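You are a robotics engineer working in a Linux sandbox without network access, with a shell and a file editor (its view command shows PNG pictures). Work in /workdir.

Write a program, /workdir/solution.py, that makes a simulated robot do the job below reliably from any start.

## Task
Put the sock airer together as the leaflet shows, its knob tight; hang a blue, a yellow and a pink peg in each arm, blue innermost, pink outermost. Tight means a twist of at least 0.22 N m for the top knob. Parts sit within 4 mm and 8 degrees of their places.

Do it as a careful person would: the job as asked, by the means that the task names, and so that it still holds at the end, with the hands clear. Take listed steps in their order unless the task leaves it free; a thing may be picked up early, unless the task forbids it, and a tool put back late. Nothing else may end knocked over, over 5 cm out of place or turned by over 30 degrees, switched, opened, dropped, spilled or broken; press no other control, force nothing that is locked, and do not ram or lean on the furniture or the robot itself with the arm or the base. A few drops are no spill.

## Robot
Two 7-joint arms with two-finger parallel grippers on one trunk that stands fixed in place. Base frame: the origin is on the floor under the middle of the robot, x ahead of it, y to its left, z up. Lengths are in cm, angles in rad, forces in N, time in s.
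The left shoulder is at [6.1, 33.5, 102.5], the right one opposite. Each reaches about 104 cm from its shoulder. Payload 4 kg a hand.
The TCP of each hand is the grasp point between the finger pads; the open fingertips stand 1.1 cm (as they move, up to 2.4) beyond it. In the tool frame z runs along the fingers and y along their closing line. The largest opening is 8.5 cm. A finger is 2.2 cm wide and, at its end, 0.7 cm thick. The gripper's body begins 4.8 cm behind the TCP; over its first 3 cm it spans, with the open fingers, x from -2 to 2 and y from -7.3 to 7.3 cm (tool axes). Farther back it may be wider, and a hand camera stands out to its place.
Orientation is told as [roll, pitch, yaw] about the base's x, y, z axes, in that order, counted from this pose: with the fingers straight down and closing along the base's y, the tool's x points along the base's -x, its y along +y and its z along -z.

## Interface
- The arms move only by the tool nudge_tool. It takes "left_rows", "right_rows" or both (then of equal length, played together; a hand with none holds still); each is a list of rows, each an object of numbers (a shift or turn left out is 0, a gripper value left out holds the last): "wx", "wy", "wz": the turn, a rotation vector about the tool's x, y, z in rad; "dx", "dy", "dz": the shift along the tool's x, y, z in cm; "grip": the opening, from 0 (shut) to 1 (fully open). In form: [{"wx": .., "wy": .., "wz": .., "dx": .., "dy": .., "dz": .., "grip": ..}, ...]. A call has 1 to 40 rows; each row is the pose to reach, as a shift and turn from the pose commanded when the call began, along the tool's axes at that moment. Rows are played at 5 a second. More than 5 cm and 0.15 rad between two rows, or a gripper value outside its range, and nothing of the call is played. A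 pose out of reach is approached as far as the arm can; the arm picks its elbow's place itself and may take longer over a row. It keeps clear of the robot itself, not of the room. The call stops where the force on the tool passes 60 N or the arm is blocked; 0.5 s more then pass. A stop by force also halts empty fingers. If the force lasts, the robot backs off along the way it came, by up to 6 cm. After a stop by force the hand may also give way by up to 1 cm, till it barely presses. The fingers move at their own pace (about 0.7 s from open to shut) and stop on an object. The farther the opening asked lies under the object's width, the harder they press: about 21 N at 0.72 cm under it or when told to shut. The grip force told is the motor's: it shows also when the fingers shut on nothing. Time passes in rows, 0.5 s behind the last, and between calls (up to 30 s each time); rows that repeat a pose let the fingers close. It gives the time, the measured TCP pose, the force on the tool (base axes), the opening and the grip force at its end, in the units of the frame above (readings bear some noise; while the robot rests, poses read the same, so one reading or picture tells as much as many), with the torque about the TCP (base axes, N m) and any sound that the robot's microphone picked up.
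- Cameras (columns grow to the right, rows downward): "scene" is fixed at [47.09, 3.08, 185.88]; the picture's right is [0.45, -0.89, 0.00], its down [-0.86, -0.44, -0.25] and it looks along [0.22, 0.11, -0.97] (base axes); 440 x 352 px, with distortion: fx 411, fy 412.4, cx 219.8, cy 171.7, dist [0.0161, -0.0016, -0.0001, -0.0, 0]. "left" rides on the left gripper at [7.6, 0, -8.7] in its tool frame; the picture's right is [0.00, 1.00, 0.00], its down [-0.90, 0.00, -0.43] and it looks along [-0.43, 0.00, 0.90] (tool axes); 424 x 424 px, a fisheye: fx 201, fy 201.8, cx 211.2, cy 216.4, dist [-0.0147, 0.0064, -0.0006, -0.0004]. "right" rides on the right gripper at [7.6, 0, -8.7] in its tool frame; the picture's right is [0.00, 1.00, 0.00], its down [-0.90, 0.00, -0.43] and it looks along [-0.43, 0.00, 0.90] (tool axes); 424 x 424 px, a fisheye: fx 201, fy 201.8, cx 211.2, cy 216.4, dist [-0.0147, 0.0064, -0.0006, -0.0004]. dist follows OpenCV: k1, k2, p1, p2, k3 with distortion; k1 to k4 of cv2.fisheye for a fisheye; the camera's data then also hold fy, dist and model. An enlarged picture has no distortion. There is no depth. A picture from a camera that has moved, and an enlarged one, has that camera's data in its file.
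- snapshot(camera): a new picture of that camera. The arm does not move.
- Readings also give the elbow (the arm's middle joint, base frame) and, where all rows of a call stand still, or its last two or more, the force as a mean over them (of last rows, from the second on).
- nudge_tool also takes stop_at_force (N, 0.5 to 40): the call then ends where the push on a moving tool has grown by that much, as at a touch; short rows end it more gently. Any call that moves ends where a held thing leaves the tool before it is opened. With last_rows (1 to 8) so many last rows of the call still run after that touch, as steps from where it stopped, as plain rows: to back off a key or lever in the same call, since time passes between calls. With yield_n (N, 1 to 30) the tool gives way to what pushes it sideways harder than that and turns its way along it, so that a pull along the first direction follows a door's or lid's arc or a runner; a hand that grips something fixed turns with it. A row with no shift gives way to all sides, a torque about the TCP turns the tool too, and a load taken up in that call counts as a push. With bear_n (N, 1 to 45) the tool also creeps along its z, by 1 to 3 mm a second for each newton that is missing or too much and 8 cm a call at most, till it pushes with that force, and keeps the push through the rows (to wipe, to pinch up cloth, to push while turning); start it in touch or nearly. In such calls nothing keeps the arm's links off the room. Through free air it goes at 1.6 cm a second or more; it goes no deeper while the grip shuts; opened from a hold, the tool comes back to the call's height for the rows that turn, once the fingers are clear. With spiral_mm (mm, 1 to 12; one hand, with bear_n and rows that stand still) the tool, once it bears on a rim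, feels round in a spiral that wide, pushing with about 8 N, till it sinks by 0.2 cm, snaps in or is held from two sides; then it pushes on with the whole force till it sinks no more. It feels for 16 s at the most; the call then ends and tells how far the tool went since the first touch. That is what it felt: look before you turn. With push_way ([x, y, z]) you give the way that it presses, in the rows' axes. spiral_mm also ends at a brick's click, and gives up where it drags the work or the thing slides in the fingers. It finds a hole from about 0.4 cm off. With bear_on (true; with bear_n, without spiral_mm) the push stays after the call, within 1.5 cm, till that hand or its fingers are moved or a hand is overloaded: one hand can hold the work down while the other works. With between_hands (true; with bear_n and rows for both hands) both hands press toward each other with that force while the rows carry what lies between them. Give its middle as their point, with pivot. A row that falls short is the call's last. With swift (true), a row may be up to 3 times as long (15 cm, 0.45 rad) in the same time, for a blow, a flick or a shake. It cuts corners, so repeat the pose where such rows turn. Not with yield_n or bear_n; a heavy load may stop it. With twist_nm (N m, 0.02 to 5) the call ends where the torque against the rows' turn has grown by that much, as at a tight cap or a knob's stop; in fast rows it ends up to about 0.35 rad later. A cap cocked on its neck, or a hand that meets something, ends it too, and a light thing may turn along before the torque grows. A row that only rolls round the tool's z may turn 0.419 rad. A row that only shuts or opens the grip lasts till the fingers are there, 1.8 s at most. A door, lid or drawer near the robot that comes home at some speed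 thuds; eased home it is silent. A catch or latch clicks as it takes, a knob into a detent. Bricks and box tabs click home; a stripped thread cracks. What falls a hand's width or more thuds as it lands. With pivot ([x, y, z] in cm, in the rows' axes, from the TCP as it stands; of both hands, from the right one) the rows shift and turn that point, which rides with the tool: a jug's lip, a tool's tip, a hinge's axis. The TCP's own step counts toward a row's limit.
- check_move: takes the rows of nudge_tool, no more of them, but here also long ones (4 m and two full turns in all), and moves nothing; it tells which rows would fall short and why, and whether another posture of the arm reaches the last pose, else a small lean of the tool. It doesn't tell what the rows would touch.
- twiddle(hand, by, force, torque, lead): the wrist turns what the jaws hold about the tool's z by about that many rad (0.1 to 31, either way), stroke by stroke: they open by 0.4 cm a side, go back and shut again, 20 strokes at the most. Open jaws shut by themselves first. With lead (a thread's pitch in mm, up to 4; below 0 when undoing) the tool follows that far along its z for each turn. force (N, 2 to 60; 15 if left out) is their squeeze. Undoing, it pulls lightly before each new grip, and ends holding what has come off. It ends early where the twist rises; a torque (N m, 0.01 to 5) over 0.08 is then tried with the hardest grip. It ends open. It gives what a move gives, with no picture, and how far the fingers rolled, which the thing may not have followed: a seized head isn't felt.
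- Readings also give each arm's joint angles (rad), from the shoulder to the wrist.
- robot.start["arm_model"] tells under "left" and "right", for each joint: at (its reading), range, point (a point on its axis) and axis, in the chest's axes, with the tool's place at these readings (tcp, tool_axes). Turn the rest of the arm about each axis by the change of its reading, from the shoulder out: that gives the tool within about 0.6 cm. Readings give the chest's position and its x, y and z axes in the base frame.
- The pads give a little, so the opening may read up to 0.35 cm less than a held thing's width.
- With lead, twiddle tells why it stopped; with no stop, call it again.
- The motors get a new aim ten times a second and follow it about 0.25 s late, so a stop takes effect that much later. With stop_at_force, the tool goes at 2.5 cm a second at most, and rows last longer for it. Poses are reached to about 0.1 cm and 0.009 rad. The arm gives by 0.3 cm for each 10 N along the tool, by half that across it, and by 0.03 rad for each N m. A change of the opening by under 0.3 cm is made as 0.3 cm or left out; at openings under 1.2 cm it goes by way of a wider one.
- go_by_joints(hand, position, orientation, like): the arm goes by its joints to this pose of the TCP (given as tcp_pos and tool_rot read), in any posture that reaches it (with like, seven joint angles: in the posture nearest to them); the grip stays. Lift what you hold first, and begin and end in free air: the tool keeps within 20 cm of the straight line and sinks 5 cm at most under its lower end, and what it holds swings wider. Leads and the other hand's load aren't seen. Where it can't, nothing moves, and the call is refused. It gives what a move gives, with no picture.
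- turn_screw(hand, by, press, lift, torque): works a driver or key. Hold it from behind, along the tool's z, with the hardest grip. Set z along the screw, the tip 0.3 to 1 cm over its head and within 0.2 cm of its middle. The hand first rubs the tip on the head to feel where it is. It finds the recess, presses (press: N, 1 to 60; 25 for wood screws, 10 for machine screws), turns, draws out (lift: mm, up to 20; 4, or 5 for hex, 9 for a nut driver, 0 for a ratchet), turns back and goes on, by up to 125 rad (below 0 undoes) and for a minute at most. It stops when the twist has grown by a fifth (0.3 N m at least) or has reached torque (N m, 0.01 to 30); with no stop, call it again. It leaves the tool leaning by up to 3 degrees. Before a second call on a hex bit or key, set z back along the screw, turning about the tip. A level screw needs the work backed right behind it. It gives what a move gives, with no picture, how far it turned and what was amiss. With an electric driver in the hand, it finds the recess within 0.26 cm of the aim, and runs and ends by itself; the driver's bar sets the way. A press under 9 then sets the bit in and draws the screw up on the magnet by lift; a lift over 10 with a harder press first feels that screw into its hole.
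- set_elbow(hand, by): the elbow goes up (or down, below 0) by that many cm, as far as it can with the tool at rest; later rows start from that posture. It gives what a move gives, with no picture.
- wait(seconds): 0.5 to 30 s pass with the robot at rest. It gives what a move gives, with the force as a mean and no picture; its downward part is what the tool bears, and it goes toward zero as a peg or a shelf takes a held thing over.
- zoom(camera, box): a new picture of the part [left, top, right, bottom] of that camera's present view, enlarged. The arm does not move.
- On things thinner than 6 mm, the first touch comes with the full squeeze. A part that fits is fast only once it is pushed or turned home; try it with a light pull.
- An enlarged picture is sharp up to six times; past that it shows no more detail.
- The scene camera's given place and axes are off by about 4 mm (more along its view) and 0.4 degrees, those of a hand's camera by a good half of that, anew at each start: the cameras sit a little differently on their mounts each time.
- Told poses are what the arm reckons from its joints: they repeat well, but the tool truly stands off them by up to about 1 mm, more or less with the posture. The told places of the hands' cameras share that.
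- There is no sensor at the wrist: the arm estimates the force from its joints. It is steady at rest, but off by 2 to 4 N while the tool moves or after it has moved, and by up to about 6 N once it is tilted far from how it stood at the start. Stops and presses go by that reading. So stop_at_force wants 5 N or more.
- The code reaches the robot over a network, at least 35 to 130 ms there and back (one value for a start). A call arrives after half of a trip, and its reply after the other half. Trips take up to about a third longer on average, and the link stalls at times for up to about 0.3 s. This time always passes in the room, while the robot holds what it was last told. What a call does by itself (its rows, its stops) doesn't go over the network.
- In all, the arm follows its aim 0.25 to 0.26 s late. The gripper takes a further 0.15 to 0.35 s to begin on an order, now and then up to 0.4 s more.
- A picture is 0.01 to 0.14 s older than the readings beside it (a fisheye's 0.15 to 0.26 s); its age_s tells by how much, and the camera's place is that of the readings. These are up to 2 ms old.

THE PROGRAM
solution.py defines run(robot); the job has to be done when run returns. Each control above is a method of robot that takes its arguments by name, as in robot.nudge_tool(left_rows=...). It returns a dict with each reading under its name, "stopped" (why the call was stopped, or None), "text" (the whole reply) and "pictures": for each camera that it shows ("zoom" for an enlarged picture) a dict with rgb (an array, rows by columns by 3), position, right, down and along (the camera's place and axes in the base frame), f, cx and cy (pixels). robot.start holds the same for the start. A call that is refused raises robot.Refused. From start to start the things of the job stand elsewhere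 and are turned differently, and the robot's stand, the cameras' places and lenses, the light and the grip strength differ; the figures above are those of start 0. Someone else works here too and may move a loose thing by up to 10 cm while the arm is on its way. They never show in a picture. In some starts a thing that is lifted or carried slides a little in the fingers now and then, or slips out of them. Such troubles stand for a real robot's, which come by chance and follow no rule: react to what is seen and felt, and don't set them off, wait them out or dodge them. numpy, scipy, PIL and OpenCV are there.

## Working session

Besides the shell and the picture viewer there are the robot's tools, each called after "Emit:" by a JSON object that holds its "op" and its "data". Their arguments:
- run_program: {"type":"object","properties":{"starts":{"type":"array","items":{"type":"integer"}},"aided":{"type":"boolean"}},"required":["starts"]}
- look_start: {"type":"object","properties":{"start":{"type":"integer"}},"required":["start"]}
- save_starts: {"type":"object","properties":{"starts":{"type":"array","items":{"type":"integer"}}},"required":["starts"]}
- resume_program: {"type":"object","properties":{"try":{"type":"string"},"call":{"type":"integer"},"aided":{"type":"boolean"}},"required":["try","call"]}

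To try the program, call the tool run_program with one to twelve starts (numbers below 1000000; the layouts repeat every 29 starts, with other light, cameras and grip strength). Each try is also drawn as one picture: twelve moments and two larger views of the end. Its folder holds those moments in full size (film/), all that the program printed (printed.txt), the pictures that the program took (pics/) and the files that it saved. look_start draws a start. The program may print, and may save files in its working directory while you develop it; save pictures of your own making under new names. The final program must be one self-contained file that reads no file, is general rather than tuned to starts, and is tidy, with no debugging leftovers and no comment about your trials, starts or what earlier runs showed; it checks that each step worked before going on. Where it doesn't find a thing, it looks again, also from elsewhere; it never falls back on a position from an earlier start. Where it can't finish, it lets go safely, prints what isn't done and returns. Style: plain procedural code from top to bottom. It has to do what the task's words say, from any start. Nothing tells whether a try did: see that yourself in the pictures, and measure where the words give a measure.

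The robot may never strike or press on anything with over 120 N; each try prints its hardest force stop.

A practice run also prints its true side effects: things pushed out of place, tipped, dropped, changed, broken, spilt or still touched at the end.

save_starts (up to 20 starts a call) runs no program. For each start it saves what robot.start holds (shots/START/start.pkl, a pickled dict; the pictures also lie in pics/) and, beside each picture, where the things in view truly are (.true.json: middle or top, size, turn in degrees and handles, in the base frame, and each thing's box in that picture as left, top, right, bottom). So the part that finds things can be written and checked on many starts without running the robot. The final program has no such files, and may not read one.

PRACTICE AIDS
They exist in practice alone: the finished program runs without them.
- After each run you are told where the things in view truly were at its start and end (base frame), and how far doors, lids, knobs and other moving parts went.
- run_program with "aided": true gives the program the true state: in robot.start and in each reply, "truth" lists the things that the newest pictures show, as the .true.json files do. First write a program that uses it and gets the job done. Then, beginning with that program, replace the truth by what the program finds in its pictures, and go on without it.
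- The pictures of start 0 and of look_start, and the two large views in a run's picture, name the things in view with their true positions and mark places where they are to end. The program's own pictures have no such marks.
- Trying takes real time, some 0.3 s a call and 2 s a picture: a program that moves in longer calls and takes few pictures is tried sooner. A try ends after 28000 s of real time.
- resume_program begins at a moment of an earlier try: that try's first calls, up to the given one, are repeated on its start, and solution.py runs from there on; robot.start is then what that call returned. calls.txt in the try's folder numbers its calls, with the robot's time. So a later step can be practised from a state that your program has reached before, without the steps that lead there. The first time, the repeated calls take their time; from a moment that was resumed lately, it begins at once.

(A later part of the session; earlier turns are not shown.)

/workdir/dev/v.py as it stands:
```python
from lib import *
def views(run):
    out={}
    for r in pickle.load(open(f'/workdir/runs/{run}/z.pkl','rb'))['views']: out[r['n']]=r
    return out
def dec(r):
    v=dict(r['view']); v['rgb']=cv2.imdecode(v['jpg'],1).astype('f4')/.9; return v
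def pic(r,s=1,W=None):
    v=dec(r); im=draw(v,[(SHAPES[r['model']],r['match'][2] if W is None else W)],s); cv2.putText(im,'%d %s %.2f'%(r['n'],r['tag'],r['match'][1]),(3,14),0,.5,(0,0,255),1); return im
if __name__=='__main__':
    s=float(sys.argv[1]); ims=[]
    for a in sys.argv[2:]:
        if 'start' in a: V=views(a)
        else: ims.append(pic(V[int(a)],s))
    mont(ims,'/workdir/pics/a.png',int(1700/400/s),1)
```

```bash
cd /workdir && cat src/70_act.py
```

```text
# ---------------------------------------------------------------- taking and passing parts

def holder_of(part):
    return next(hand for hand, load in state["load"].items() if load and load["part"] is part)


def squared(kind, hold, way, width):
    """How a part lies in the tool's frame once the pads have pressed it flat and to the middle."""
    closing = hold[1, :3]
    face = np.sign(closing) * (np.abs(closing) == np.abs(closing).max())
    if kind == "knob" or (kind == "arm" and width > 2):
        face = unit(closing * ((1, 1, 0) if kind == "knob" else (0, 1, 1)))
    hold = turned_about(pose((fingertip(width) - 0.7) * Z), turn_onto(hold[:3, :3] @ face, Y), hold)
    return shifted(hold, -apply(hold @ way, (fingertip(width) - 0.7) * Z)[1] * Y)


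def inspect(hand, part):
    measure_load(hand, part)
    if part["kind"] == "arm":
        measure_tenon(hand, part)


def let_go(hand, room=FINGER_ROOM, distance=4.0):
    state["load"][hand] = None
    grip(hand, reading(hand, "opening") + room)
    state["aim"][hand] = tool(hand)
    withdraw(hand, distance)


def close_on(hand, part, grasp, measure):
    """From just before a grasp, goes in, makes sure that the part is still there, and shuts the fingers."""
    table = state["grasps"][part["kind"]]
    way, width = table["poses"][grasp], table["widths"][grasp]
    try:
        settle(hand, part["pose"] @ way @ pose(-3.5 * Z))
        press(hand, state["aim"][hand] @ pose(3.5 * Z), 8)
        measure(hand, part)
        distance, angle = apart(part["pose"] @ way, tool(hand))
        if distance > 0.6 or angle > 0.25:
            raise Setback(f"the {hand} hand did not get round the {part['name']}")
        grip(hand, 0)
        if abs(reading(hand, "opening") - width + 0.1) > 0.45:
            grip(hand, max(width, reading(hand, "opening")) + FINGER_ROOM)
            raise Setback(f"the {hand} hand did not get hold of the {part['name']}")
    except Setback:
        part["shunned"] += 2.0 * (np.abs(table["poses"] - way).max((1, 2)) < 0.7)
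        withdraw(hand, 6)
        raise
    hold = squared(part["kind"], inverse(tool(hand)) @ part["pose"], way, width)
    state["load"][hand] = {"part": part, "width": width, "hold": hold}
    part["status"] = "held"


def take(part, where):
    """Picks up a loose part by a grasp from which it can be brought to that pose."""
    kind, table = part["kind"], state["grasps"][part["kind"]]
    for _ in range(3):
        planned, way = part["pose"], best_way(part, where, table, picking_costs(part))
        if not np.isfinite(way["cost"]):
            raise Setback(f"no hand can take the {part['name']}")
        hand, grasp = way["hand"], way["grasp"]
        park(OTHER[hand])
        travel(hand, drawn_in(hand, planned @ table["poses"][grasp] @ HOVER))
        grip(hand, table["openings"][grasp])
        measure_loose(hand, part)
        distance, angle = apart(planned, part["pose"])
        if distance < 0.4 and angle < 0.1:
            break
    close_on(hand, part, grasp, measure_loose)
    lift = 0.6 if kind == "foot" else 2.8 if part["standing"] else 2.0
    slide(hand, drawn_in(hand, shifted(state["aim"][hand], lift * Z)), 0.4)
    inspect(hand, part)


def present_grasp(part):
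    """The grasp by which a part is held, as a table of one."""
    load = state["load"][holder_of(part)]
    return grasp_table(part["kind"], [(inverse(load["hold"]), load["width"], load["width"] + FINGER_ROOM, 0.0)])


def hand_over(part, way):
    giver = holder_of(part)
    taker, table = OTHER[giver], state["grasps"][part["kind"]]
    travel(giver, way["meeting"] @ inverse(state["load"][giver]["hold"]))
    measure_load(giver, part)
    grip(taker, table["openings"][way["taken"]])
    travel(taker, part["pose"] @ table["poses"][way["taken"]] @ HOVER)
    measure_load(taker, part)
    close_on(taker, part, way["taken"], measure_load)
    let_go(giver, distance=7.0)
    park(giver)
    inspect(taker, part)


def put_down(part):
    """Lays a held part on a free spot of a board."""
    hand, kind, solids = holder_of(part), part["kind"], obstacles(part)
    spots = [apply(board["pose"], (x, y, 0)) for board in things("loose", kind="board")
             for x in range(-9, 10, 3) for y in range(5, 27, 3)]
    turns = [laid(kind, 0 * Z, turn(Z * yaw * DEG) @ turn(rest)) for rest in RESTS[kind] for yaw in range(0, 360, 20)]
    places = np.array([shifted(turned, spot * (1, 1, 0)) for spot in spots for turned in turns])
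    poses = places @ inverse(state["load"][hand]["hold"])
    costs = strain(hand, poses) + 4 * (1 + poses[:, 2, 2])
    likely = np.argsort(costs)[:1500]
    room = gaps(placed(shifted(poses[likely], Z), body_of(hand)), solids, 1.0).reshape(len(likely), -1).min(1)
    best = likely[np.argmin(costs[likely] - 10 * np.minimum(room, 0.9))]
    park(OTHER[hand])
    travel(hand, shifted(poses[best], 2.5 * Z))
    press(hand, shifted(poses[best], -0.6 * Z), 6, 0.2)
    part.update(pose=places[best], status="loose", standing=False)
    let_go(hand)


# ---------------------------------------------------------------- fitting parts

TOUCH = 7
# For each kind of part: the push that takes it home, the height above home under which it stays in
# by itself, and the point of it that ends where it first met its host.
PUSH = {"post": 12, "hub": 24, "arm": 12, "peg": 17}
SECURE = {"post": 1.2, "hub": 1.3, "arm": 0.45, "knob": 1.08, "peg": 3.0}
MOUTH = {"post": 3 * Z, "hub": 0.5 * Z, "arm": TENON * X - 0.4 * Z, "knob": 1.4 * Z, "peg": -1.4 * Z}
# Where the fingertips may press on each kind of part, and how far apart.
CROWNS = {"post": (17.9 * Z, 0.0), "hub": (1.1 * Z, 3.0), "arm": (TENON * X + 0.4 * Z, 0.0), "peg": (0 * Z, 0.0)}
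HOME = 0.35
TIGHT = 0.3


def place_foot(seat, foot):
    """Slides the foot to where both hands reach the airer well."""
    site = building_site(foot)
    site = min((site @ spin(k * np.pi / 2) for k in range(4)), key=lambda one: apart(one, foot["pose"])[1])
    distance, angle = apart(site, foot["pose"])
    if distance > 1 or angle > 0.1:
        take(foot, site)
        hand = holder_of(foot)
        goal = site @ inverse(state["load"][hand]["hold"])
        slide(hand, shifted(goal, 0.6 * Z), 1.0)
        slide(hand, goal)
        foot.update(pose=site, status="loose")
        let_go(hand)
        measure_loose(hand, foot)
    foot["status"] = "fitted"
    seat.update(part=foot, done=True)


def vantage(hand, part, seat, over):
    """Of some tool poses near this one, that from which the camera sees most round the seat's mouth."""
    model, pieces = host_shape(seat)
    mouth = apply(seat_pose(seat), MOUTH[part["kind"]])
    others, solids = solids_of(present_but(part, *pieces), "core"), obstacles()

    def merit(offset):
        where = shifted(over, offset)
        eye = where @ state["mount"][hand]
        glance = turn_onto(Z, unit(apply(inverse(eye), mouth)))
        screens = placed(where, np.r_[finger_screens(reading(hand, "opening")), body_of(hand)[14:]])
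        view = blank_view(eye @ pose(rotation=turn(glance)), np.r_[others, grown(screens, 0.15)])
        points, *_, lengths = visible_edges(model, pieces[0]["pose"], view)
        shown = np.log(lengths @ np.exp(-(length(apply(pieces[0]["pose"], points) - mouth) / 5) ** 2) + 0.01)
        room = clearance(placed(where, body_of(hand)), solids, 1.0)
        return shown - 0.1 * length(offset) - 0.1 * strain(hand, where) + 2 * room - 5 * max(length(glance) - 0.7, 0)

    offsets = [rise * Z + radius * turn(Z * k * np.pi / 6) @ X
               for rise in (0, 2.5) for radius in (0, 2.5, 5, 7.5, 10) for k in range(12 if radius else 1)]
    return shifted(over, max(offsets, key=merit))


def height_held(part, seat):
    """How far a held part is above its place."""
    mouth = MOUTH[part["kind"]]
    return apply(part["pose"], mouth)[2] - apply(seat_pose(seat), mouth)[2]


def askew(part, seat):
    return part["pose"][:3, 2] @ seat_pose(seat)[:3, 2] < np.cos(8 * DEG)


def push(part, seat, force, farthest=np.inf):
    """Pushes a held part down toward its place, and looks whether it has shifted in the fingers."""
    hand, depth = holder_of(part), min(max(height_held(part, seat), 0) + 0.3 + GIVE * force, farthest)
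    press(hand, shifted(state["aim"][hand], -depth * Z), force, max(depth / 38, 0.2))
    measure_load(hand, part)


def work_in(part, seat):
    """Pushes a part home that has found its way in; where it sticks, rocks it and keeps each lean that helps."""
    hand, kind = holder_of(part), part["kind"]
    mouth = seat_pose(seat) @ pose(MOUTH[kind])
    push(part, seat, PUSH[kind])
    for count, lean in enumerate(angle * axis for angle in (0.035, 0.07) for axis in (Y, X, -X, -Y)):
        before = height_held(part, seat)
        if before < HOME or askew(part, seat):
            return
        follow(hand, [turned_about(mouth, lean, state["aim"][hand])] * 2)
        push(part, seat, PUSH[kind] + 0.7 * count)
        if height_held(part, seat) > max(before - 0.2, HOME):
            follow(hand, [turned_about(mouth, -lean, state["aim"][hand])] * 2)


def push_in(part, seat, position, misses):
    """Brings a held part over its seat and pushes it in; after misses it aims a little aside."""
    hand, kind = holder_of(part), part["kind"]

    def tool_at(height):
        return shifted(like_poses(kind, seat_pose(seat))[position], height * Z) @ inverse(state["load"][hand]["hold"])

    travel(hand, vantage(hand, part, seat, tool_at(ENTRY[kind] + 1.3)))
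    measure_host(hand, seat)
    (inspect if misses else measure_load)(hand, part)
    if apart(tool_at(0), tool(hand))[1] > 0.25:
        return False
    if apart(tool_at(ENTRY[kind] + 1.3), tool(hand))[0] > 3:
        travel(hand, tool_at(ENTRY[kind] + 1.3))
        measure_load(hand, part)
    aside = 0.08 * np.sqrt(misses) * turn(2.4 * misses * Z) @ X
    settle(hand, shifted(tool_at(ENTRY[kind] + 0.5), aside))
    over = state["aim"][hand]
    # An arm that lands on the rim swings between the pads before the push is felt, so it goes only a short way.
    push(part, seat, TOUCH, 1.25 if kind == "arm" else np.inf)
    if kind != "knob" and 0.15 < height_held(part, seat) < ENTRY[kind] - 0.35 and not askew(part, seat):
        work_in(part, seat)
    if height_held(part, seat) < SECURE[kind] and not askew(part, seat):
        return True
    slide(hand, shifted(over, 0.5 * Z), 0.4)
    return False


def fit_held(part, seat):
    """Gets a held part into its seat, passing it from hand to hand if need be."""
    misses = 0
    for _ in range(9):
        hand = holder_of(part)
        so_far = np.array([[0 if one == hand else np.inf] for one in HANDS])
        way = best_way(part, seat_pose(seat), present_grasp(part), so_far)
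        if not np.isfinite(way["cost"]):
            break
        if way["meeting"] is not None:
            hand_over(part, way)
        elif push_in(part, seat, way["position"], misses):
            part.update(status="fitted", host=seat["host"]["part"])
            seat["part"] = part
            let_go(hand)
            return hand
        else:
            misses += 1
    put_down(part)
    raise Setback(f"the {part['name']} has to be taken anew")


def tamp(part, seat):
    """Presses on a part with the fingertips, and tells by touch how far it stands above its place."""
    kind = part["kind"]
    crown, opening = CROWNS[kind]
    ways = [fan(crown, turn(Z * angle * DEG) @ X, -Z, opening, [0.0], 30, room=0) for angle in range(0, 180, 30)]
    table = grasp_table(kind, sum(ways, []))
    costs = stance_costs(table, seat_pose(seat), obstacles(part), table["seating"], 5)
    side, best = np.unravel_index(costs.argmin(), costs.shape)
    hand, way, force = HANDS[side], table["poses"][best], max(1.2 * PUSH[kind], 20)
    park(OTHER[hand])
    travel(hand, drawn_in(hand, shifted(seat_pose(seat) @ way, (SECURE[kind] + 2.5) * Z)))
    grip(hand, 6.0)
    measure_host(hand, seat)
    grip(hand, opening)
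    home = seat_pose(seat) @ way
    settle(hand, shifted(home, (SECURE[kind] + 1) * Z))
    over = state["aim"][hand]
    press(hand, shifted(home, -(0.3 + GIVE * force) * Z), force, 0.2)
    rise = tool(hand)[2, 3] - home[2, 3]
    slide(hand, over, 1.0)
    return rise


def check_home(hand, part, seat):
    """Makes sure that a part sits all the way down; hand is that which has just let it go, if any."""
    if hand and height_held(part, seat) < HOME and height_in_seat(hand, part, seat) < 0.9:
        return
    rise = tamp(part, seat)
    if rise < -0.7:
        lose(part)
    if not -0.7 <= rise <= HOME:
        raise Setback(f"the {part['name']} is not in its place")


def on_knob(hand, knob):
    """The upright tool pose that holds the knob's flanks, with the wrist wound back."""
    point = knob["pose"][:3, 3] + Z * (0.4 + fingertip(4.05))
    return facing(point, heading_of(hand, point)) @ spin(-1.8)


def roll(hand, angle, count, **options):
    """Rolls the tool; tells whether the twist rose to that of a tight knob."""
    rows = [{"wz": angle * (k + 1) / count} for k in range(count)]
    stopped = call("nudge_tool", **{f"{hand}_rows": rows}, twist_nm=TIGHT, **options)["stopped"]
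    return "torque" in (stopped or "")


def tighten(knob, seat):
    """Screws the knob down until a slow turn meets the twist wanted."""
    hand = min(HANDS, key=lambda one: strain(one, shifted(on_knob(one, knob), 2 * Z)))
    park(OTHER[hand])
    for _ in range(8):
        grip(hand, 6.0)
        travel(hand, drawn_in(hand, shifted(on_knob(hand, knob), 3.5 * Z)))
        rise = height_in_seat(hand, knob, seat)
        if np.isinf(rise):
            not_found(knob)
        knob["pose"] = seat_pose(seat) @ pose(rise * Z)
        settle(hand, shifted(on_knob(hand, knob), 2 * Z))
        settle(hand, on_knob(hand, knob))
        grip(hand, 0)
        if rise > 0.55:
            roll(hand, 3.6, 24, bear_n=8)
        resisted = "twist" in (call("twiddle", hand=hand, by=31, lead=1.25, torque=TIGHT)["stopped"] or "")
        if resisted:
            grip(hand, 0)
        tight = resisted and roll(hand, 0.6, 30)
        let_go(hand)
        if tight and height_in_seat(hand, knob, seat) < HOME:
            return
    raise Setback("the knob is not tight")


def do_step(seats):
    """Fills one of several like seats, and checks it."""
    name = seats[0]["name"]
    loose = [thing for thing in things("loose") if thing["name"] == name]
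    hand, seat = None, next((seat for seat in seats if seat["part"]), None)
    if not seat:
        if not things("held"):
            if not loose:
                raise Setback(f"no {name} is to be seen")
            if name == "foot":
                return place_foot(seats[0], loose[0])
            part, part["seat"] = next_pair(loose, seats)
            take(part, seat_pose(part["seat"]))
        part = things("held")[0]
        seat = part["seat"]
        hand = fit_held(part, seat)
    if name == "knob":
        tighten(seat["part"], seat)
    else:
        check_home(hand, seat["part"], seat)
    seat["part"]["pose"], seat["done"] = seat_pose(seat), True


# ---------------------------------------------------------------- the job

LEEWAYS = (0.0, 0.06, -0.05)


def look_around(name, attempt):
    """Takes the hands out of the way and surveys the table; a missing part is also sought from nearby."""
    leeway = LEEWAYS[(attempt - 1) % len(LEEWAYS)]
    for hand in HANDS:
        if state["load"][hand]:
            travel(hand, viewpoint(hand, apply(bench_frame(), (-28 * SIDE[hand], 10, 0))))
        else:
            park(hand, (85 - 25 * (attempt % 2 == 0)) * DEG)
    survey(look("scene", table_middle(), 70, 14), leeway)
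    for hand, x, y in itertools.product(HANDS, (28, 8), (8, 26)):
        if missing(name) and not things("held"):
            overlook(hand, apply(bench_frame(), (-x * SIDE[hand], y, 0)), leeway)


def get_ready():
    """Finds all things and makes the three cameras agree."""
    list_things()
    for hand in HANDS:
        swing_over(hand, rest_pose(hand))
    scene = look("scene", table_middle(), 70, 14)
    balance(scene, 0.4)
    for leeway in LEEWAYS:
        survey(scene, leeway)
        if not missing("board"):
            break
    else:
        raise Setback("the boards with the parts are not to be seen")
    boards = sorted(things("loose", kind="board"), key=lambda board: (inverse(bench_frame()) @ board["pose"])[0, 3])
    for hand, board in zip(HANDS, boards):
        if not any(align_by_fingers(hand, apply(board["pose"], spot)) for spot in ((0, 14, 0), (0, 24, 0), (12, 20, 0))):
            raise Setback(f"the {hand} camera does not show its fingers")
        overlook(hand, apply(board["pose"], (0, 12, 0)))
    model = joined([(SHAPES["board"], board["pose"]) for board in boards])
    align(scene, model, np.eye(4), 2.0, (0.6, 0.6, 1.0, 0.01, 0.01, 0.01))
    for post in things("loose", kind="post"):
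        if post["standing"]:
            add_thing("stand", "brown", post["pose"], "fixed")


def undone():
    return [seat for seat in state["seats"] if not seat["done"]]


def build():
    """Fills the seats in their order, looking again after each setback."""
    in_a_row, in_all = 0, 0
    while undone() and in_a_row < 8 and in_all < 40:
        name = undone()[0]["name"]
        try:
            for part in things("held"):
                if part["name"] != name or in_a_row % 3 == 0:
                    put_down(part)
            if in_a_row:
                look_around(name, in_a_row)
            do_step([seat for seat in undone() if seat["name"] == name])
            in_a_row = 0
        except Setback as trouble:
            print(f"Trying again: {trouble}.")
            in_a_row, in_all = in_a_row + 1, in_all + 1


def clear_away():
    """Lays down what is still held, and takes the hands away from the airer."""
    for part in things("held"):
        put_down(part)
    for hand in HANDS:
        park(hand)


def succeeds(stage):
    for _ in range(3):
        try:
            stage()
            return True
        except Setback as trouble:
            print(f"Trying again: {trouble}.")
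    return False


def run(robot):
    wake(robot)
    state["grasps"] = {kind: grasp_table(kind, grasp_list(kind)) for kind in SYMMETRY}
    state["seats"] = list_seats()
    if succeeds(get_ready):
        build()
        succeeds(clear_away)
    left_over = [seat["name"] for seat in undone()]
    print("Not done: " + ", ".join(left_over) if left_over else "The sock airer is complete.")
```

```bash
cd /workdir && cat dev/hooks.py dev/build.py dev/ed.py dev/lg; ls dev runs | head -150
```

```text
# ======================= development hooks
import pickle as _pk, time as _tm, traceback as _tb, base64 as _b64, zlib as _zl
np.set_printoptions(precision=2, suppress=True, linewidth=250)
_D = {'calls': 0, 'truth': [], 'n': 0, 'views': [], 't0': _tm.time(), 'states': [], 'match': None}
_logf = open('log.txt', 'w')
def _log(*a):
    _logf.write('%4d %6.0f ' % (_D['calls'], state.get('reading', {}).get('clock', 0)) + ' '.join(str(x) for x in a) + '\n'); _logf.flush()
def _wrap(name):
    def deco(f):
        g = globals()[name]
        globals()[name] = lambda *a, **k: f(g, *a, **k)
    return deco
_print = print
def print(*a):
    _log('PRINT', *a); _print(*a)
@_wrap('call')
def _(g, name, **k):
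    try: r = g(name, **k)
    except Exception as e:
        _D['calls'] += 1; _log('REFUSED', name, e); raise
    _D['calls'] += 1
    if name == 'zoom' and r.get('truth'): _D['truth'] = r['truth']
    h = k.get('hand') or ('left' if 'left_rows' in k else 'right')
    if r.get('stopped') or r.get('heard') or name in ('twiddle', 'go_by_joints') or 'twist_nm' in k:
        _log('  !', name, h, r.get('stopped'), r.get('heard'), r.get('fingers rolled', ''), r.get(h + '_tcp_pos'), 'F', r.get(h + '_force'), 'M', r.get(h + '_wrist_torque'))
    return r
_CEN = {'arm': (0, 0, -1), 'peg': (0, 0, -3), 'post': (0, 0, 8.95), 'foot': (0, 0, 2.6)}
def _err(t, W=None):
    W = t['pose'] if W is None else W
    m = apply(W, _CEN.get(t['kind'], (0, 0, 0))); tilt = np.arccos(np.clip(W[2, 2], -1, 1)) / DEG; yaw = np.arctan2(W[1, 0], W[0, 0]) / DEG
    s = '%s#%d %s y%.1f t%.1f' % (t['name'], t['number'], m, yaw, tilt)
    c = [u for u in _D['truth'] if t['kind'] in u['name'] and (t['kind'] != 'peg' or t['colour'] in u['name'])]
    if c:
        u = min(c, key=lambda u: length(u['centre'] - m))
        if length(u['centre'] - m) < 3: s += ' ERR %s y%.0f t%.0f' % (m - u['centre'], (yaw - u['yaw'] + 45) % 90 - 45, tilt - u['tilt'])
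    return s
@_wrap('locate')
def _(g, model, guesses, view, *a, **k):
    m = g(model, guesses, view, *a, **k); _D['match'] = model, m, view, guesses, a[1:]; return m
def _overlay(view, items):
    im = (255 * (np.clip(view['rgb'], 0, 255) / 255.) ** .8).astype('u1')
    for model, W in items:
        for u in visible_edges(model, W, view)[1]: cv2.circle(im, tuple(np.round(u * 16).astype(int).tolist()), 12, (255, 0, 0), -1, cv2.LINE_AA, 4)
    return im
def _keep(tag, t):
    if not _D['match']: return
    model, m, view, guesses, args = _D['match']; _D['match'] = None; _D['n'] += 1
    _log('  v%d' % _D['n'], tag, view['camera'], 'q%.2f e%.1f' % (m.share, m.evidence), _err(t, t['pose'] if tag == 'loose' else m.pose))
    _D['views'].append({'n': _D['n'], 'tag': tag, 'kind': t['kind'], 'colour': t['colour'], 'model': next((k for k, v in SHAPES.items() if v is model), None), 'match': tuple(m), 'guesses': guesses, 'args': args, 'truth': _D['truth'],
        'tool': tool(view['camera']), 'view': {**{k: v for k, v in view.items() if k not in ('rgb', 'chroma')}, 'jpg': cv2.imencode('.jpg', np.clip(view['rgb'] * .9, 0, 255).astype('u1'), [1, 97, cv2.IMWRITE_JPEG_SAMPLING_FACTOR, cv2.IMWRITE_JPEG_SAMPLING_FACTOR_444])[1]}})
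def _measured(name, tag, pick):
    @_wrap(name)
    def _(g, *a):
        try: r = g(*a)
        finally: _keep(tag, pick(*a))
        if tag == 'seated': _log('  rise %.2f' % r)
        return r
_measured('measure_loose', 'loose', lambda h, p: p)
_measured('measure_host', 'host', lambda h, s: s['host']['part'])
_measured('height_in_seat', 'seated', lambda h, p, s: p)
@_wrap('measure_load')
def _(g, h, p):
    L = state['load'][holder_of(p)]; a = L['hold']; r = g(h, p); _keep('load', p)
    d = pose(-1.5 * Z) @ L['hold'] @ inverse(a) @ pose(1.5 * Z); _log('     moved in hand', d[:3, 3], turn_vector(d[:3, :3]) / DEG, 'op', reading(h, 'opening')); return r
@_wrap('measure_tenon')
def _(g, h, p):
    a = p['pose']; _D['match'] = None; g(h, p)
    if _D['match']: _keep('tenon', p); _log('     rolled by %.1f' % (turn_vector((inverse(a) @ p['pose'])[:3, :3])[0] / DEG))
@_wrap('tamp')
def _(g, *a):
    r = g(*a); _log('  TAMP %.2f' % r); return r
@_wrap('survey')
def _(g, view, *a):
    t = _tm.process_time(); r = g(view, *a); _D['n'] += 1
    _log('survey s%d' % _D['n'], view['camera'], 'cpu %.0f' % (_tm.process_time() - t), 'missing', [t['name'] for t in things('missing')])
    im = _overlay(dict(view, blockers=NO_BOXES), [(SHAPES[t['kind']], t['pose']) for t in things('loose', 'fitted')])
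    cv2.imwrite('s%d.jpg' % _D['n'], im[..., ::-1], [1, 85])
    if things('missing'): _pk.dump(({**view, 'chroma': None, 'rgb': np.clip(view['rgb'], 0, 255).astype('u1')}, _frozen()), open('s%d.pkl' % _D['n'], 'wb'))
    return r
@_wrap('best_way')
def _(g, p, where, table, before):
    w = g(p, where, table, before); G = table['poses'][w['grasp']]
    _log('way', p['name'], w['hand'], 'cost %.1f' % w['cost'], 'HANDOVER' * (w['meeting'] is not None), 'g%d' % w['grasp'], 'at', G[:3, 3], 'z', G[:3, 2], 'y', G[:3, 1], 'hold %.1f' % table['holding'][w['grasp']]); return w
@_wrap('route')
def _(g, h, goal, heights):
    t = _tm.process_time(); r = g(h, goal, heights); path = sum(r, []); o = OTHER[h]
    room = gaps(placed(path, body_of(h)), np.r_[obstacles(), limbs(o)[:2], placed(tool(o), body_of(o))], 2.5).reshape(len(path), -1).min(1)
    if room.min() < min(1.2, room[0] - .1, room[-1] - .1) or room.min() < 0 or len(heights) == 1 or not np.isfinite(strain(h, np.array(path)).max()):
        _log('  route', h, 'n', [len(x) for x in r], 'room %.1f (%.1f %.1f)' % (room.min(), room[0], room[-1]), 'strain', [round(float(strain(h, np.array(x)).max()), 1) for x in r], 'cpu %.1f' % (_tm.process_time() - t))
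    return r
@_wrap('follow')
def _(g, h, path, **k):
    r = g(h, path, **k)
    if not r and not k: _log('  SHORT', h, path[-1][:3, 3], tool(h)[:3, 3], 'angle %.2f' % apart(path[-1], tool(h))[1], reading(h, 'joint angles'), np.array(posture(h, tool(h))), state['reading']['text'][:200].replace('\n', ' '))
    return r
@_wrap('press')
def _(g, h, goal, *a):
    r = g(h, goal, *a); L = state['load'][h]
    if L or not r: _log('  press', r, 'left', tool(h)[:3, 3] - goal[:3, 3], 'F', reading(h, 'force'), 'off seat %s' % (L['part']['pose'][:3, 3] - seat_pose(L['part']['seat'])[:3, 3]) if L and L['part'].get('seat') else '')
    return r
def _frozen():
    return _pk.dumps({k: v for k, v in state.items() if k not in ('robot', 'grasps', 'lens')})
@_wrap('do_step')
def _(g, seats):
    _log('STEP', len(_D['states']), seats[0]['name'], len(seats), 'real %.0f cpu %.0f' % (_tm.time() - _D['t0'], _tm.process_time()))
    _D['states'].append((_D['calls'], _frozen()))
    if len(_D['states']) > _MAXSTEPS: raise KeyboardInterrupt
    return g(seats)
@_wrap('get_ready')
def _(g, *a):
    if not _RESUME: return g(*a)
    r = state['reading']; state.update(_pk.loads(_zl.decompress(_b64.b64decode(_RESUME)))); call('wait', seconds=.5)
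@_wrap('wake')
def _(g, robot):
    if _RESUME and 'left_tcp_pos' not in robot.start: robot.start.update({k: v for k, v in robot.wait(seconds=.5).items() if k != 'pictures'})
    g(robot)
@_wrap('run')
def _(g, robot):
    try: g(robot)
    except KeyboardInterrupt: print('cut short')
    except Exception: print(_tb.format_exc()[-400:])
    _log('END real %.0f cpu %.0f' % (_tm.time() - _D['t0'], _tm.process_time()))
    _pk.dump({'views': _D['views'], 'states': _D['states']}, open('z.pkl', 'wb'))
"""build.py final | dev [maxsteps] [run step]"""
import sys,glob,pickle,zlib,base64
src=''.join(open(f).read() for f in sorted(glob.glob('/workdir/src/[0-9]*.py')))
if sys.argv[1]=='dev':
    res=''
    if len(sys.argv)>3:
        c,s=pickle.load(open(f'/workdir/runs/{sys.argv[3]}/z.pkl','rb'))['states'][int(sys.argv[4])]; print('call',c); res=base64.b64encode(zlib.compress(s)).decode()
    src+=open('/workdir/dev/hooks.py').read()+f'_MAXSTEPS={sys.argv[2] if len(sys.argv)>2 else 60}\n_RESUME={res!r}\n'
compile(src,'s','exec'); open('/workdir/solution.py','w').write(src)
import glob
def sub(a,b,n=1):
    fs=[f for f in sorted(glob.glob('/workdir/src/[0-9]*.py'))+['/workdir/dev/hooks.py'] if a in open(f).read()]
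    assert len(fs)==1,(fs,a); s=open(fs[0]).read(); assert s.count(a)==n,(s.count(a),a); open(fs[0],'w').write(s.replace(a,b))
def func(name,new):
    import re
    for f in sorted(glob.glob('/workdir/src/[0-9]*.py')):
        s=open(f).read(); m=re.search(r'^def %s\(.*?(?=\n\n\n|\n*\Z)'%name,s,re.S|re.M)
        if m:
            new=new.strip('\n'); open(f,'w').write(s[:m.start()]+new+s[m.end()+(0 if new else 3):]); return
    raise KeyError(name)
#!/bin/bash
# lg run from to
sed -E 's/nudge_tool (left|right) stopped in row ([0-9]+) \([a-z ]+\): /row \2 /; s/the force on the tool changed by as much as was asked.*tool got/FORCE/; s/ +/ /g; s/\[ /[/g; s/ \]/]/g' runs/$1/log.txt | awk -v a=$2 -v b=$3 '$1>=a && $1<=b' | grep -v "FORCE None" | awk '/moved in hand/{s=$0; gsub(/[][]/," ",s); n=split(s,f," "); if (f[6]^2+f[7]^2+f[8]^2<0.015 && f[9]^2+f[10]^2+f[11]^2<2.3) next} {print}' | cut -c1-${4:-190}
dev:
build.py
c1.py
c2.py
cal.py
cal2.py
col.py
dimlib.py
dims.py
dims2.py
dims3.py
e1.py
ed.py
g1.py
hooks.py
j.py
kin_test.py
lg
lib.py
meas.py
mont.py
pl.py
st.py
sv.py
t1.py
t2.py
t3.py
t4.py
t5.py
t6.py
t7.py
t8.py
tab.py
v.py
x1.py
x2.py
x3.py
x4.py
x5.py
x6.py
x7.py
x8.py
x9.py
x_base.py
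zshow.py

runs:
003_start0
004_start0
005_start0
006_start1
007_start1
008_start1
009_start1
010_start1
011_start1
012_start1
013_start1
014_start1
015_start1
016_start0
016_start19
016_start3
016_start8
017_start11
017_start13
017_start15
017_start16
017_start17
017_start19
017_start23
017_start27
017_start28
017_start3
017_start6
017_start8
019_start0
019_start1
019_start2
019_start4
019_start5
019_start7
020_start0
020_start1
020_start13
020_start15
020_start2
020_start23
020_start3
020_start4
020_start5
020_start8
021_start23
021_start3
021_start31
021_start35
021_start4
021_start40
021_start42
021_start44
021_start46
021_start48
021_start56
021_start57
022_start57
023_start57
```

```bash
cd /workdir && dev/lg 021_start57 150 420 210 | grep -v "^ *[0-9]* *[0-9]* *v[0-9]* load" | head -90
```

```text
 152 261 v30 loose left q0.82 e21.5 arm#19 [58.34 30.14 72.93] y79.0 t5.4 ERR [-0.06 -0.06 0.03] y0 t0
 156 268 press None left [-0.01 0. -0.04] F [-1.3 -0.6 1.4] 
 157 268 v31 loose left q0.80 e17.6 arm#19 [58.35 30.11 72.93] y79.1 t5.6 ERR [-0.05 -0.09 0.03] y0 t1
 161 273 v33 tenon left q0.44 e2.2 arm#19 [58.28 30.17 74.88] y79.0 t5.5 ERR [-0.02 -0.03 -0.02] y-0 t1
 161 273 rolled by -0.4
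 161 273 way arm left cost 0.6 g0 at [-5.21 -0.02 2.22] z [0. 0.01 -1.] y [-0. 1. 0.01] hold 0.6
 164 281 v34 host left q0.78 e32.1 hub#4 [66.75 13.93 88.82] y91.4 t0.1 ERR [0.05 -0.07 0.02] y0 t0
 165 281 moved in hand [-0.01 0. 0.08] [-0. 4.12 0.05] op 2.19
 169 288 press None left [-0. 0.01 -0.06] F [-0.5 -0.6 1.4] off seat [-0.02 -0. 1.21]
 171 292 press None left [0.06 0.01 1.22] F [-0.6 -1.2 1.8] off seat [-0.01 -0. -0.03]
 175 295 v38 host left q0.71 e25.9 hub#4 [66.52 13.94 88.82] y91.7 t0.6 ERR [0.02 -0.06 0.02] y-0 t-1
 176 295 v39 seated left q0.78 e16.7 arm#19 [58.56 13.68 89.01] y-178.2 t2.5 ERR [0.06 -0.02 0.01] y-0 t-0
 176 295 rise 0.00
 176 295 STEP 4 arm 3 real 691 cpu 91
 176 295 way arm right cost 11.3 g84 at [-6.17 0. 2.2] z [0.5 0. -0.87] y [0. 1. 0.] hold 1.6
 182 312 v40 loose right q0.78 e16.5 arm#17 [68.04 -22.5 73.4] y-85.1 t9.4 ERR [0.04 0. -0.] y-0 t0
 186 319 press None left [-0.01 1.13 3.02] F [-0.2 0.8 -0.6] 
 187 319 v41 loose right q0.77 e15.8 arm#17 [68.09 -22.47 73.4] y-85.1 t9.4 ERR [0.09 0.03 -0.] y-0 t0
 188 322 PRINT Trying again: the right hand did not get round the arm.
 216 329 survey s42 scene cpu 11 missing []
 216 329 STEP 5 arm 3 real 753 cpu 107
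 216 329 way arm left cost 2.4 g96 at [-5.2 0. 2.13] z [0. 0. -1.] y [0. 1. 0.] hold 0.6
 219 350 v43 loose left q0.81 e21.4 arm#20 [79.01 32.08 72.95] y-94.7 t12.8 ERR [0.01 0.08 -0.05] y-1 t-0
 219 350 way arm left cost 7.0 g1574 at [-4.52 -0.15 2.23] z [-0.25 0.08 -0.97] y [0.3 0.96 0.] hold 3.3
 223 356 v44 loose left q0.89 e24.1 arm#20 [79. 32.05 72.97] y-94.7 t12.2 ERR [-0. 0.05 -0.03] y-1 t-1
 227 363 press None left [0.02 0. 0.03] F [-0.6 -3.2 4.3] 
 228 363 v45 loose left q0.80 e16.2 arm#20 [78.98 32.06 72.99] y-94.6 t13.2 ERR [-0.02 0.06 -0.01] y-1 t0
 233 368 v47 tenon left q0.46 e2.0 arm#20 [77.57 32.43 74.98] y-112.5 t13.1 ERR [0.07 -0.07 -0.02] y0 t0
 233 368 rolled by 0.6
 233 368 way arm left cost 1.8 g0 at [-4.54 -0.01 2.13] z [-0.24 -0.01 -0.97] y [-0. 1. -0.01] hold 0.6
 236 378 v48 host left q0.80 e26.5 hub#4 [66.44 13.93 88.83] y91.7 t0.2 ERR [-0.06 -0.07 0.03] y-0 t-2
 241 385 press None left [0.04 -0. -0.01] F [-0.7 0.6 0.5] off seat [0.03 -0. 1.23]
 243 388 press None left [0.17 0.06 1.19] F [-1. -0.1 0.6] off seat [0.17 0.05 -0.07]
 247 392 v52 host left q0.80 e21.6 hub#4 [66.46 14.19 88.82] y91.7 t0.3 ERR [-0.04 -0.01 0.02] y-0 t-3
 248 392 v53 seated left q0.81 e19.0 arm#20 [66.21 22.14 88.95] y91.6 t1.2 ERR [-0.09 -0.06 -0.05] y-0 t-2
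 248 392 rise 0.00
 248 392 STEP 6 arm 2 real 829 cpu 116
 248 392 way arm right cost 13.9 HANDOVER g1261 at [-8.16 0. -0.99] z [0.97 0. -0.26] y [-0. -1. -0.] hold 1.4
 254 408 v54 loose right q0.56 e6.6 arm#18 [91.35 -24.6 73.15] y51.2 t17.2 ERR [-0.05 -0.1 0.05] y0 t0
 258 416 press None left [-0.02 -0. -0.01] F [-1.3 3.1 1.5] 
 259 416 v55 loose right q0.59 e9.4 arm#18 [91.98 -24.06 73.1] y49.4 t14.0 ERR [-0.02 -0.06 0.1] y0 t-0
 260 419 PRINT Trying again: the right hand did not get round the arm.
 288 426 survey s56 scene cpu 10 missing []
 288 426 STEP 7 arm 2 real 883 cpu 132
 288 426 way arm right cost 12.6 HANDOVER g1262 at [-8.12 0. -0.52] z [0.87 0. -0.5] y [0. 1. 0.] hold 1.5
 291 446 v57 loose right q0.31 e-0.3 arm#18 [91.51 -24.41 73.25] y50.1 t14.6 ERR [-0.49 -0.41 0.25] y1 t1
 291 446 way arm right cost 12.2 HANDOVER g1262 at [-8.12 0. -0.52] z [0.87 0. -0.5] y [0. 1. 0.] hold 1.5
 294 450 v58 loose right q0.31 e-0.4 arm#18 [91.44 -24.31 73.24] y51.0 t14.6 ERR [-0.56 -0.31 0.24] y2 t1
 298 458 press None left [0.02 0.05 0.01] F [-0.5 2.8 0.8] 
 299 458 v59 loose right q0.35 e1.4 arm#18 [91.44 -24.31 73.24] y51.0 t14.6 ERR [-0.76 -0.61 0.24] y3 t2
 300 461 PRINT Trying again: the arm is not where it was.
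 330 470 survey s60 scene cpu 12 missing []
 330 470 STEP 8 arm 2 real 945 cpu 152
 330 470 way arm right cost 15.0 HANDOVER g203 at [-6.27 0. 0.48] z [0.97 0. -0.26] y [-0. -1. -0.] hold 0.2
 336 498 v61 loose right q0.70 e14.1 arm#18 [92.15 -23.84 73.07] y48.3 t13.7 ERR [-0.05 -0.14 0.07] y0 t1
 340 506 press None left [-0.02 -0.05 -0.03] F [-0.8 3.2 0.5] 
 341 506 v62 loose right q0.71 e15.3 arm#18 [92.21 -23.87 73.06] y48.4 t13.2 ERR [0.01 -0.17 0.06] y0 t0
 346 511 v64 tenon right q0.60 e4.6 arm#18 [92.22 -23.77 75.03] y48.5 t14.2 ERR [0.02 -0.07 0.13] y0 t1
 346 511 rolled by 5.2
 346 511 way arm right cost 13.0 HANDOVER g0 at [-6.35 0.07 0.48] z [0.97 -0. -0.25] y [0. -1. 0.02] hold 0.2
 352 527 moved in hand [-0.08 -0.08 0.05] [-0.4 1.16 -0.12] op 3.09
 356 534 press None left [0.01 0.01 -0.09] F [-2.3 0.7 3.1] 
 363 547 way arm left cost 8.3 g0 at [-0.47 0.01 1.47] z [0.25 -0.01 -0.97] y [0. -1. 0.01] hold 0.3
 366 553 v69 host left q0.52 e11.5 hub#4 [66.44 14.15 88.8] y91.5 t0.4 ERR [-0.06 -0.05 0.] y-1 t-3
 367 553 route left n [9, 9, 9] room 0.4 (1.6 0.7) strain [0.0, 0.2, 0.2] cpu 0.4
 374 564 press None left [0.07 -0.04 0.8] F [0.2 -0.6 2.5] off seat [0. -0.09 2.1]
 376 566 way arm left cost 8.2 g0 at [-0.53 0.01 1.42] z [0.28 -0.01 -0.96] y [0. -1. 0.01] hold 0.3
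 376 566 route left n [9, 9, 9] room 0.3 (0.6 1.4) strain [0.1, 0.1, 0.0] cpu 0.4
 379 571 v73 host left q0.55 e12.7 hub#4 [66.45 14.12 88.8] y91.5 t0.4 ERR [-0.05 -0.08 0.] y-0 t-2
 380 571 route left n [9, 9, 9] room 0.4 (1.6 0.7) strain [0.0, 0.2, 0.2] cpu 0.4
 387 582 press None left [0.08 0.03 0.02] F [1.9 -1.8 3.2] off seat [0.03 0.07 1.24]
 390 587 press None left [0.34 -0.02 0.93] F [0.4 0.1 1.2] off seat [0.3 0.02 -0.33]
 391 587 moved in hand [0.05 0.01 -0.07] [0.01 -3.65 -0.02] op 2.19
 394 590 v78 host left q0.64 e12.1 hub#4 [66.65 14.18 88.81] y90.6 t0.3 ERR [-0.05 -0.02 0.01] y-1 t-2
 395 590 v79 seated left q0.78 e20.9 arm#18 [74.68 14.47 89.28] y2.0 t0.5 ERR [-0.02 -0.03 0.08] y0 t-2
 395 590 rise 0.00
 395 590 STEP 9 arm 1 real 1106 cpu 169
 395 590 way arm right cost 22.3 HANDOVER g222 at [-4.9 0. 2.23] z [0.26 0. -0.97] y [0. 1. 0.] hold 0.9
 400 607 v80 loose right q0.84 e21.1 arm#17 [68.06 -22.51 73.4] y-85.1 t9.4 ERR [0.06 -0.01 -0.] y-0 t0
 400 607 way arm left cost 12.8 g79 at [-6.57 0. 2.02] z [0.71 0. -0.71] y [-0. -1. -0.] hold 2.0
 405 625 v81 loose left q0.84 e21.9 arm#17 [67.97 -22.53 73.44] y-85.3 t9.7 ERR [-0.03 -0.03 0.04] y-0 t1
 410 633 press None left [0.17 0.05 0.36] F [-1.1 1.4 1.9] 
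 411 633 v82 loose left q0.84 e21.7 arm#17 [67.97 -22.55 73.37] y-85.2 t8.2 ERR [-0.03 -0.05 -0.03] y-0 t-1
 412 637 PRINT Trying again: the left hand did not get round the arm.
```

```bash
cd /workdir && cat dev/j.py dev/pl.py dev/kin_test.py | head -120; ls runs/021_start57 runs/021_start57/film; ls shots | tr '\n' ' '
```

```text
import sys,pickle,numpy as np
sys.path.insert(0,'/workdir/dev')
np.set_printoptions(precision=2,suppress=True,linewidth=200)
for r in sys.argv[1:]:
    z=pickle.load(open(f'/workdir/runs/{r}/z.pkl','rb'))
    for c,s in z['states']:
        R=pickle.loads(s)['reading']
        print(c,*[f"{np.array(R[h+'_joint angles'])} el{np.round(R[h+'_elbow'])}" for h in ('left','right')])
from lib import *
t=time.time(); state['grasps']={k:grasp_table(k,grasp_list(k)) for k in SYMMETRY}; print({k:len(v['poses']) for k,v in state['grasps'].items()},time.time()-t)
for s in sys.argv[1:]:
    state['things']=pickle.load(open(f'/tmp/things{s}.pkl','rb'))
    for t in state['things']: t.update(host=None,shunned=0.)
    seats=list_seats(); foot=things('loose',kind='foot')[0]; t0=time.time(); W=building_site(foot)
    print(s,'site',W[:2,3],(inverse(bench_frame())@W)[:2,3],int(np.arctan2(W[1,0],W[0,0])/DEG)%90,end=': ')
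    while True:
        op=[x for x in seats if x['part'] is None]
        if not op: break
        op=[x for x in op if x['name']==op[0]['name']]
        if op[0]['name']=='foot': p,se,w=foot,op[0],W
        else:
            p,se=next_pair([t for t in things('loose') if t['name']==op[0]['name']],op); w=seat_pose(se)
        T=state['grasps'][p['kind']]; b=best_way(p,w,T,picking_costs(p))
        print('%s:%s%s%.1f/%d'%(p['name'][:2]+('(%.0f)'%apply(T['poses'][b.get('taken',b['grasp'])],(7.6,0,-8.7))[0] if p['kind']=='arm' else ''),b['hand'][0].upper(),'*' if b['meeting'] is not None else '',b['cost'],np.arccos(-(p['pose']@T['poses'][b['grasp']])[2,2].clip(-1,1))/DEG+.5),end=' ')
        p.update(pose=w,status='fitted'); se['part']=p
    print('%.0fs'%(time.time()-t0))
import sys,re,pickle,time; sys.path.insert(0,'dev')
from x_base import *
np.set_printoptions(precision=3,suppress=True,linewidth=170)
s=pickle.load(open('shots/0/start.pkl','rb'))
M={}
for h in ['left','right']:
    m=s['arm_model'][h]; c=np.array(s['chest position'])
    M[h]=dict(at=np.array(m['at']),rng=np.array(m['range']),pt=np.array(m['point'])+c,ax=np.array([unit(a) for a in m['axis']]),T=pose(np.array(m['tcp'])+c,np.array(m['tool_axes']).T))
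def fk(h,q):
    m=M[h]; R=np.eye(3); t=np.zeros(3); P=[];A=[]
    for i in range(7):
        P.append(R@m['pt'][i]+t); A.append(R@m['ax'][i])
        R=R@rv(m['ax'][i]*(q[i]-m['at'][i])); t=P[-1]-R@m['pt'][i]
    return pose(t,R)@m['T'],np.array(P),np.array(A)
def ik(h,q,T,its=20):
    q=q.copy()
    for _ in range(its):
        F,P,A=fk(h,q); e=np.r_[(T[:3,3]-F[:3,3])/100,logr(T[:3,:3]@F[:3,:3].T)]
        if abs(e).max()<1e-4: break
        J=np.r_[np.cross(A,F[:3,3]-P).T/100,A.T]
        q=np.clip(q+J.T@np.linalg.solve(J@J.T+1e-4*np.eye(6),e),*M[h]['rng'].T)
    return q
for h in M:
    T,P,A=fk(h,np.zeros(7)); print(h,P.round(1).tolist(),A.round(2).tolist(),T[:3].round(2).tolist())
q={h:np.array(s[h+'_joint angles']) for h in M}
for l in open('runs/004_start0/printed.txt'):
    if not l.startswith('err'): continue
    qq=np.array(eval(re.search(r'q (\[.*?\])',l)[1])); p=np.array(eval(re.search(r' p (\[.*?\])',l)[1]))
    h='left' if p[1]>10 else 'right'
    A=fk(h,q[h])[0]; B=fk(h,qq)[0]; x=q[h]
    for k in range(30): x=ik(h,x,between(A,B,(k+1)/30))
    print(h,(B[:3,3]-p),qq,x-qq); q[h]=qq
runs/021_start57:
calls.txt
film
film.png
log.txt
printed.txt
s1.jpg
s2.jpg
s251.jpg
s253.jpg
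s255.jpg
s257.jpg
s259.jpg
s261.jpg
s263.jpg
s3.jpg
s42.jpg
s56.jpg
s60.jpg
s83.jpg
s87.jpg
s91.jpg
solution.py
z.pkl

runs/021_start57/film:
00_0s.png
01_78s.png
02_145s.png
03_212s.png
04_328s.png
05_469s.png
06_744s.png
07_1080s.png
08_1332s.png
09_1556s.png
10_1917s.png
11_2229s.png
0 1 10 11 12 13 14 15 16 17 18 19 2 20 21 22 23 24 25 26 27 28 29 3 30 31 32 33 34 35 36 37 38 39 4 5 6 7 8 9 
```

```bash
cd /workdir && dev/lg 021_start57 412 600 210 | grep -v "^ *[0-9]* *[0-9]* *v[0-9]* load" | head -50; cd dev && python v.py 1.2 021_start57 40 41 57 59 81 82
```

```text
 412 637 PRINT Trying again: the left hand did not get round the arm.
 440 647 survey s83 scene cpu 8 missing []
 440 647 STEP 10 arm 1 real 1183 cpu 187
 440 647 way arm right cost 21.2 HANDOVER g222 at [-4.9 0. 2.23] z [0.26 0. -0.97] y [0. 1. 0.] hold 0.9
 443 666 v84 loose right q0.84 e21.0 arm#17 [68.06 -22.5 73.41] y-85.1 t9.5 ERR [0.06 -0. 0.01] y-0 t0
 443 666 way arm left cost 13.6 g79 at [-6.57 0. 2.02] z [0.71 0. -0.71] y [-0. -1. -0.] hold 2.0
 448 684 v85 loose left q0.82 e21.6 arm#17 [67.97 -22.54 73.41] y-85.3 t9.5 ERR [-0.03 -0.04 0.01] y-0 t1
 452 690 press None left [0.09 1.91 3.11] F [-1.7 2.4 1.4] 
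 453 690 v86 loose left q0.85 e22.1 arm#17 [67.97 -22.52 73.37] y-85.2 t9.0 ERR [-0.03 -0.02 -0.03] y-0 t0
 454 693 PRINT Trying again: the left hand did not get round the arm.
 484 705 survey s87 scene cpu 9 missing []
 484 705 STEP 11 arm 1 real 1260 cpu 205
 484 705 way arm right cost 21.3 HANDOVER g222 at [-4.9 0. 2.23] z [0.26 0. -0.97] y [0. 1. 0.] hold 0.9
 489 727 v88 loose right q0.84 e20.8 arm#17 [68.08 -22.48 73.41] y-85.1 t9.5 ERR [0.08 0.02 0.01] y-0 t0
 489 727 way arm left cost 14.0 g78 at [-6.57 0. 2.02] z [0.71 0. -0.71] y [0. 1. 0.] hold 2.0
 494 745 v89 loose left q0.75 e13.3 arm#17 [68.03 -22.46 73.36] y-85.2 t9.1 ERR [0.03 0.04 -0.04] y-0 t0
 498 752 press None left [0.22 1.95 3.15] F [-2.2 1.3 2.] 
 499 752 v90 loose left q0.73 e12.4 arm#17 [68.06 -22.53 73.37] y-85.1 t9.1 ERR [0.06 -0.03 -0.03] y-0 t0
 500 755 PRINT Trying again: the left hand did not get round the arm.
 528 764 survey s91 scene cpu 10 missing []
 528 764 STEP 12 arm 1 real 1325 cpu 225
 528 764 way arm right cost 20.5 HANDOVER g222 at [-4.9 0. 2.23] z [0.26 0. -0.97] y [0. 1. 0.] hold 0.9
 531 786 v92 loose right q0.84 e21.0 arm#17 [68.07 -22.48 73.4] y-85.0 t9.4 ERR [0.07 0.02 -0.] y-0 t0
 531 786 way arm left cost 15.9 g78 at [-6.57 0. 2.02] z [0.71 0. -0.71] y [0. 1. 0.] hold 2.0
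 536 803 v93 loose left q0.75 e13.4 arm#17 [68.05 -22.48 73.37] y-85.1 t9.2 ERR [0.05 0.02 -0.03] y-0 t0
 541 812 press None left [0.14 0.12 0.48] F [-2.8 1.3 0.4] 
 542 812 v94 loose left q0.70 e10.1 arm#17 [68. -22.33 73.44] y-85.3 t9.8 ERR [-0. 0.17 0.04] y-0 t1
 546 817 v96 tenon left q0.69 e10.6 arm#17 [68.18 -22.45 75.42] y-85.8 t9.4 ERR [-0.02 0.15 0.02] y0 t0
 546 817 rolled by 0.6
 546 817 way arm left cost 1.5 g0 at [-6.71 0.03 2.4] z [0.71 -0. -0.71] y [-0.01 1. -0.01] hold 14.1
 549 823 v97 host left q0.65 e13.9 hub#4 [66.7 14.22 88.8] y91.8 t0.6 ERR [-0. 0.02 -0.] y-0 t-1
 557 833 press None left [0. 0.03 -0.06] F [-2.4 2.2 1.] off seat [-0.01 0.04 1.25]
 559 837 press None left [0.02 -0.1 1.23] F [-1.5 1.4 0.6] off seat [0.01 -0.09 0.01]
 563 840 v102 host left q0.74 e12.4 hub#4 [66.7 13.99 88.8] y91.8 t0.0 ERR [0. -0.01 -0.] y-0 t0
 564 840 v103 seated left q0.72 e9.8 arm#17 [66.96 6.02 89.2] y-88.3 t0.9 ERR [-0.04 0.12 0.] y-0 t-0
 564 840 rise 0.00
 564 840 STEP 13 knob 1 real 1399 cpu 237
 564 840 way knob right cost 2.7 g29 at [-0.23 0.85 2.55] z [0.13 -0.48 -0.87] y [-0.97 -0.26 -0.] hold 0.1
 570 856 v104 loose right q0.79 e6.0 knob#21 [79.09 -28.53 72.9] y39.0 t0.0
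 574 864 press None left [0.11 -0.01 0.04] F [-1. 1.4 -0.2] 
 575 864 v105 loose right q0.67 e4.5 knob#21 [79.1 -28.58 72.9] y39.1 t0.0
 578 868 way knob right cost 1.8 g0 at [-0.23 0.9 2.57] z [0.13 -0.48 -0.87] y [-0.97 -0.25 -0.] hold 0.1
 581 876 v107 host right q0.76 e11.9 hub#4 [66.73 13.94 88.83] y91.8 t0.2 ERR [0.03 -0.06 0.03] y-0 t0
 582 876 moved in hand [-0.3 0. -0.12] [-0. 0.9 0.01] op 4.05
 589 887 press None left [-0.01 0.06 1.55] F [-1.2 2.7 0.7] off seat [-0.02 0.05 0.71]
 598 906 v111 host left q0.79 e9.5 hub#4 [66.78 14.02 88.8] y91.8 t0.0 ERR [-0.02 0.02 0.] y-0 t0
 599 906 v112 seated left q0.71 e6.1 knob#21 [66.76 14. 91.38] y91.7 t0.1
 599 906 rise 0.68
```

View /workdir/runs/021_start57/s3.jpg

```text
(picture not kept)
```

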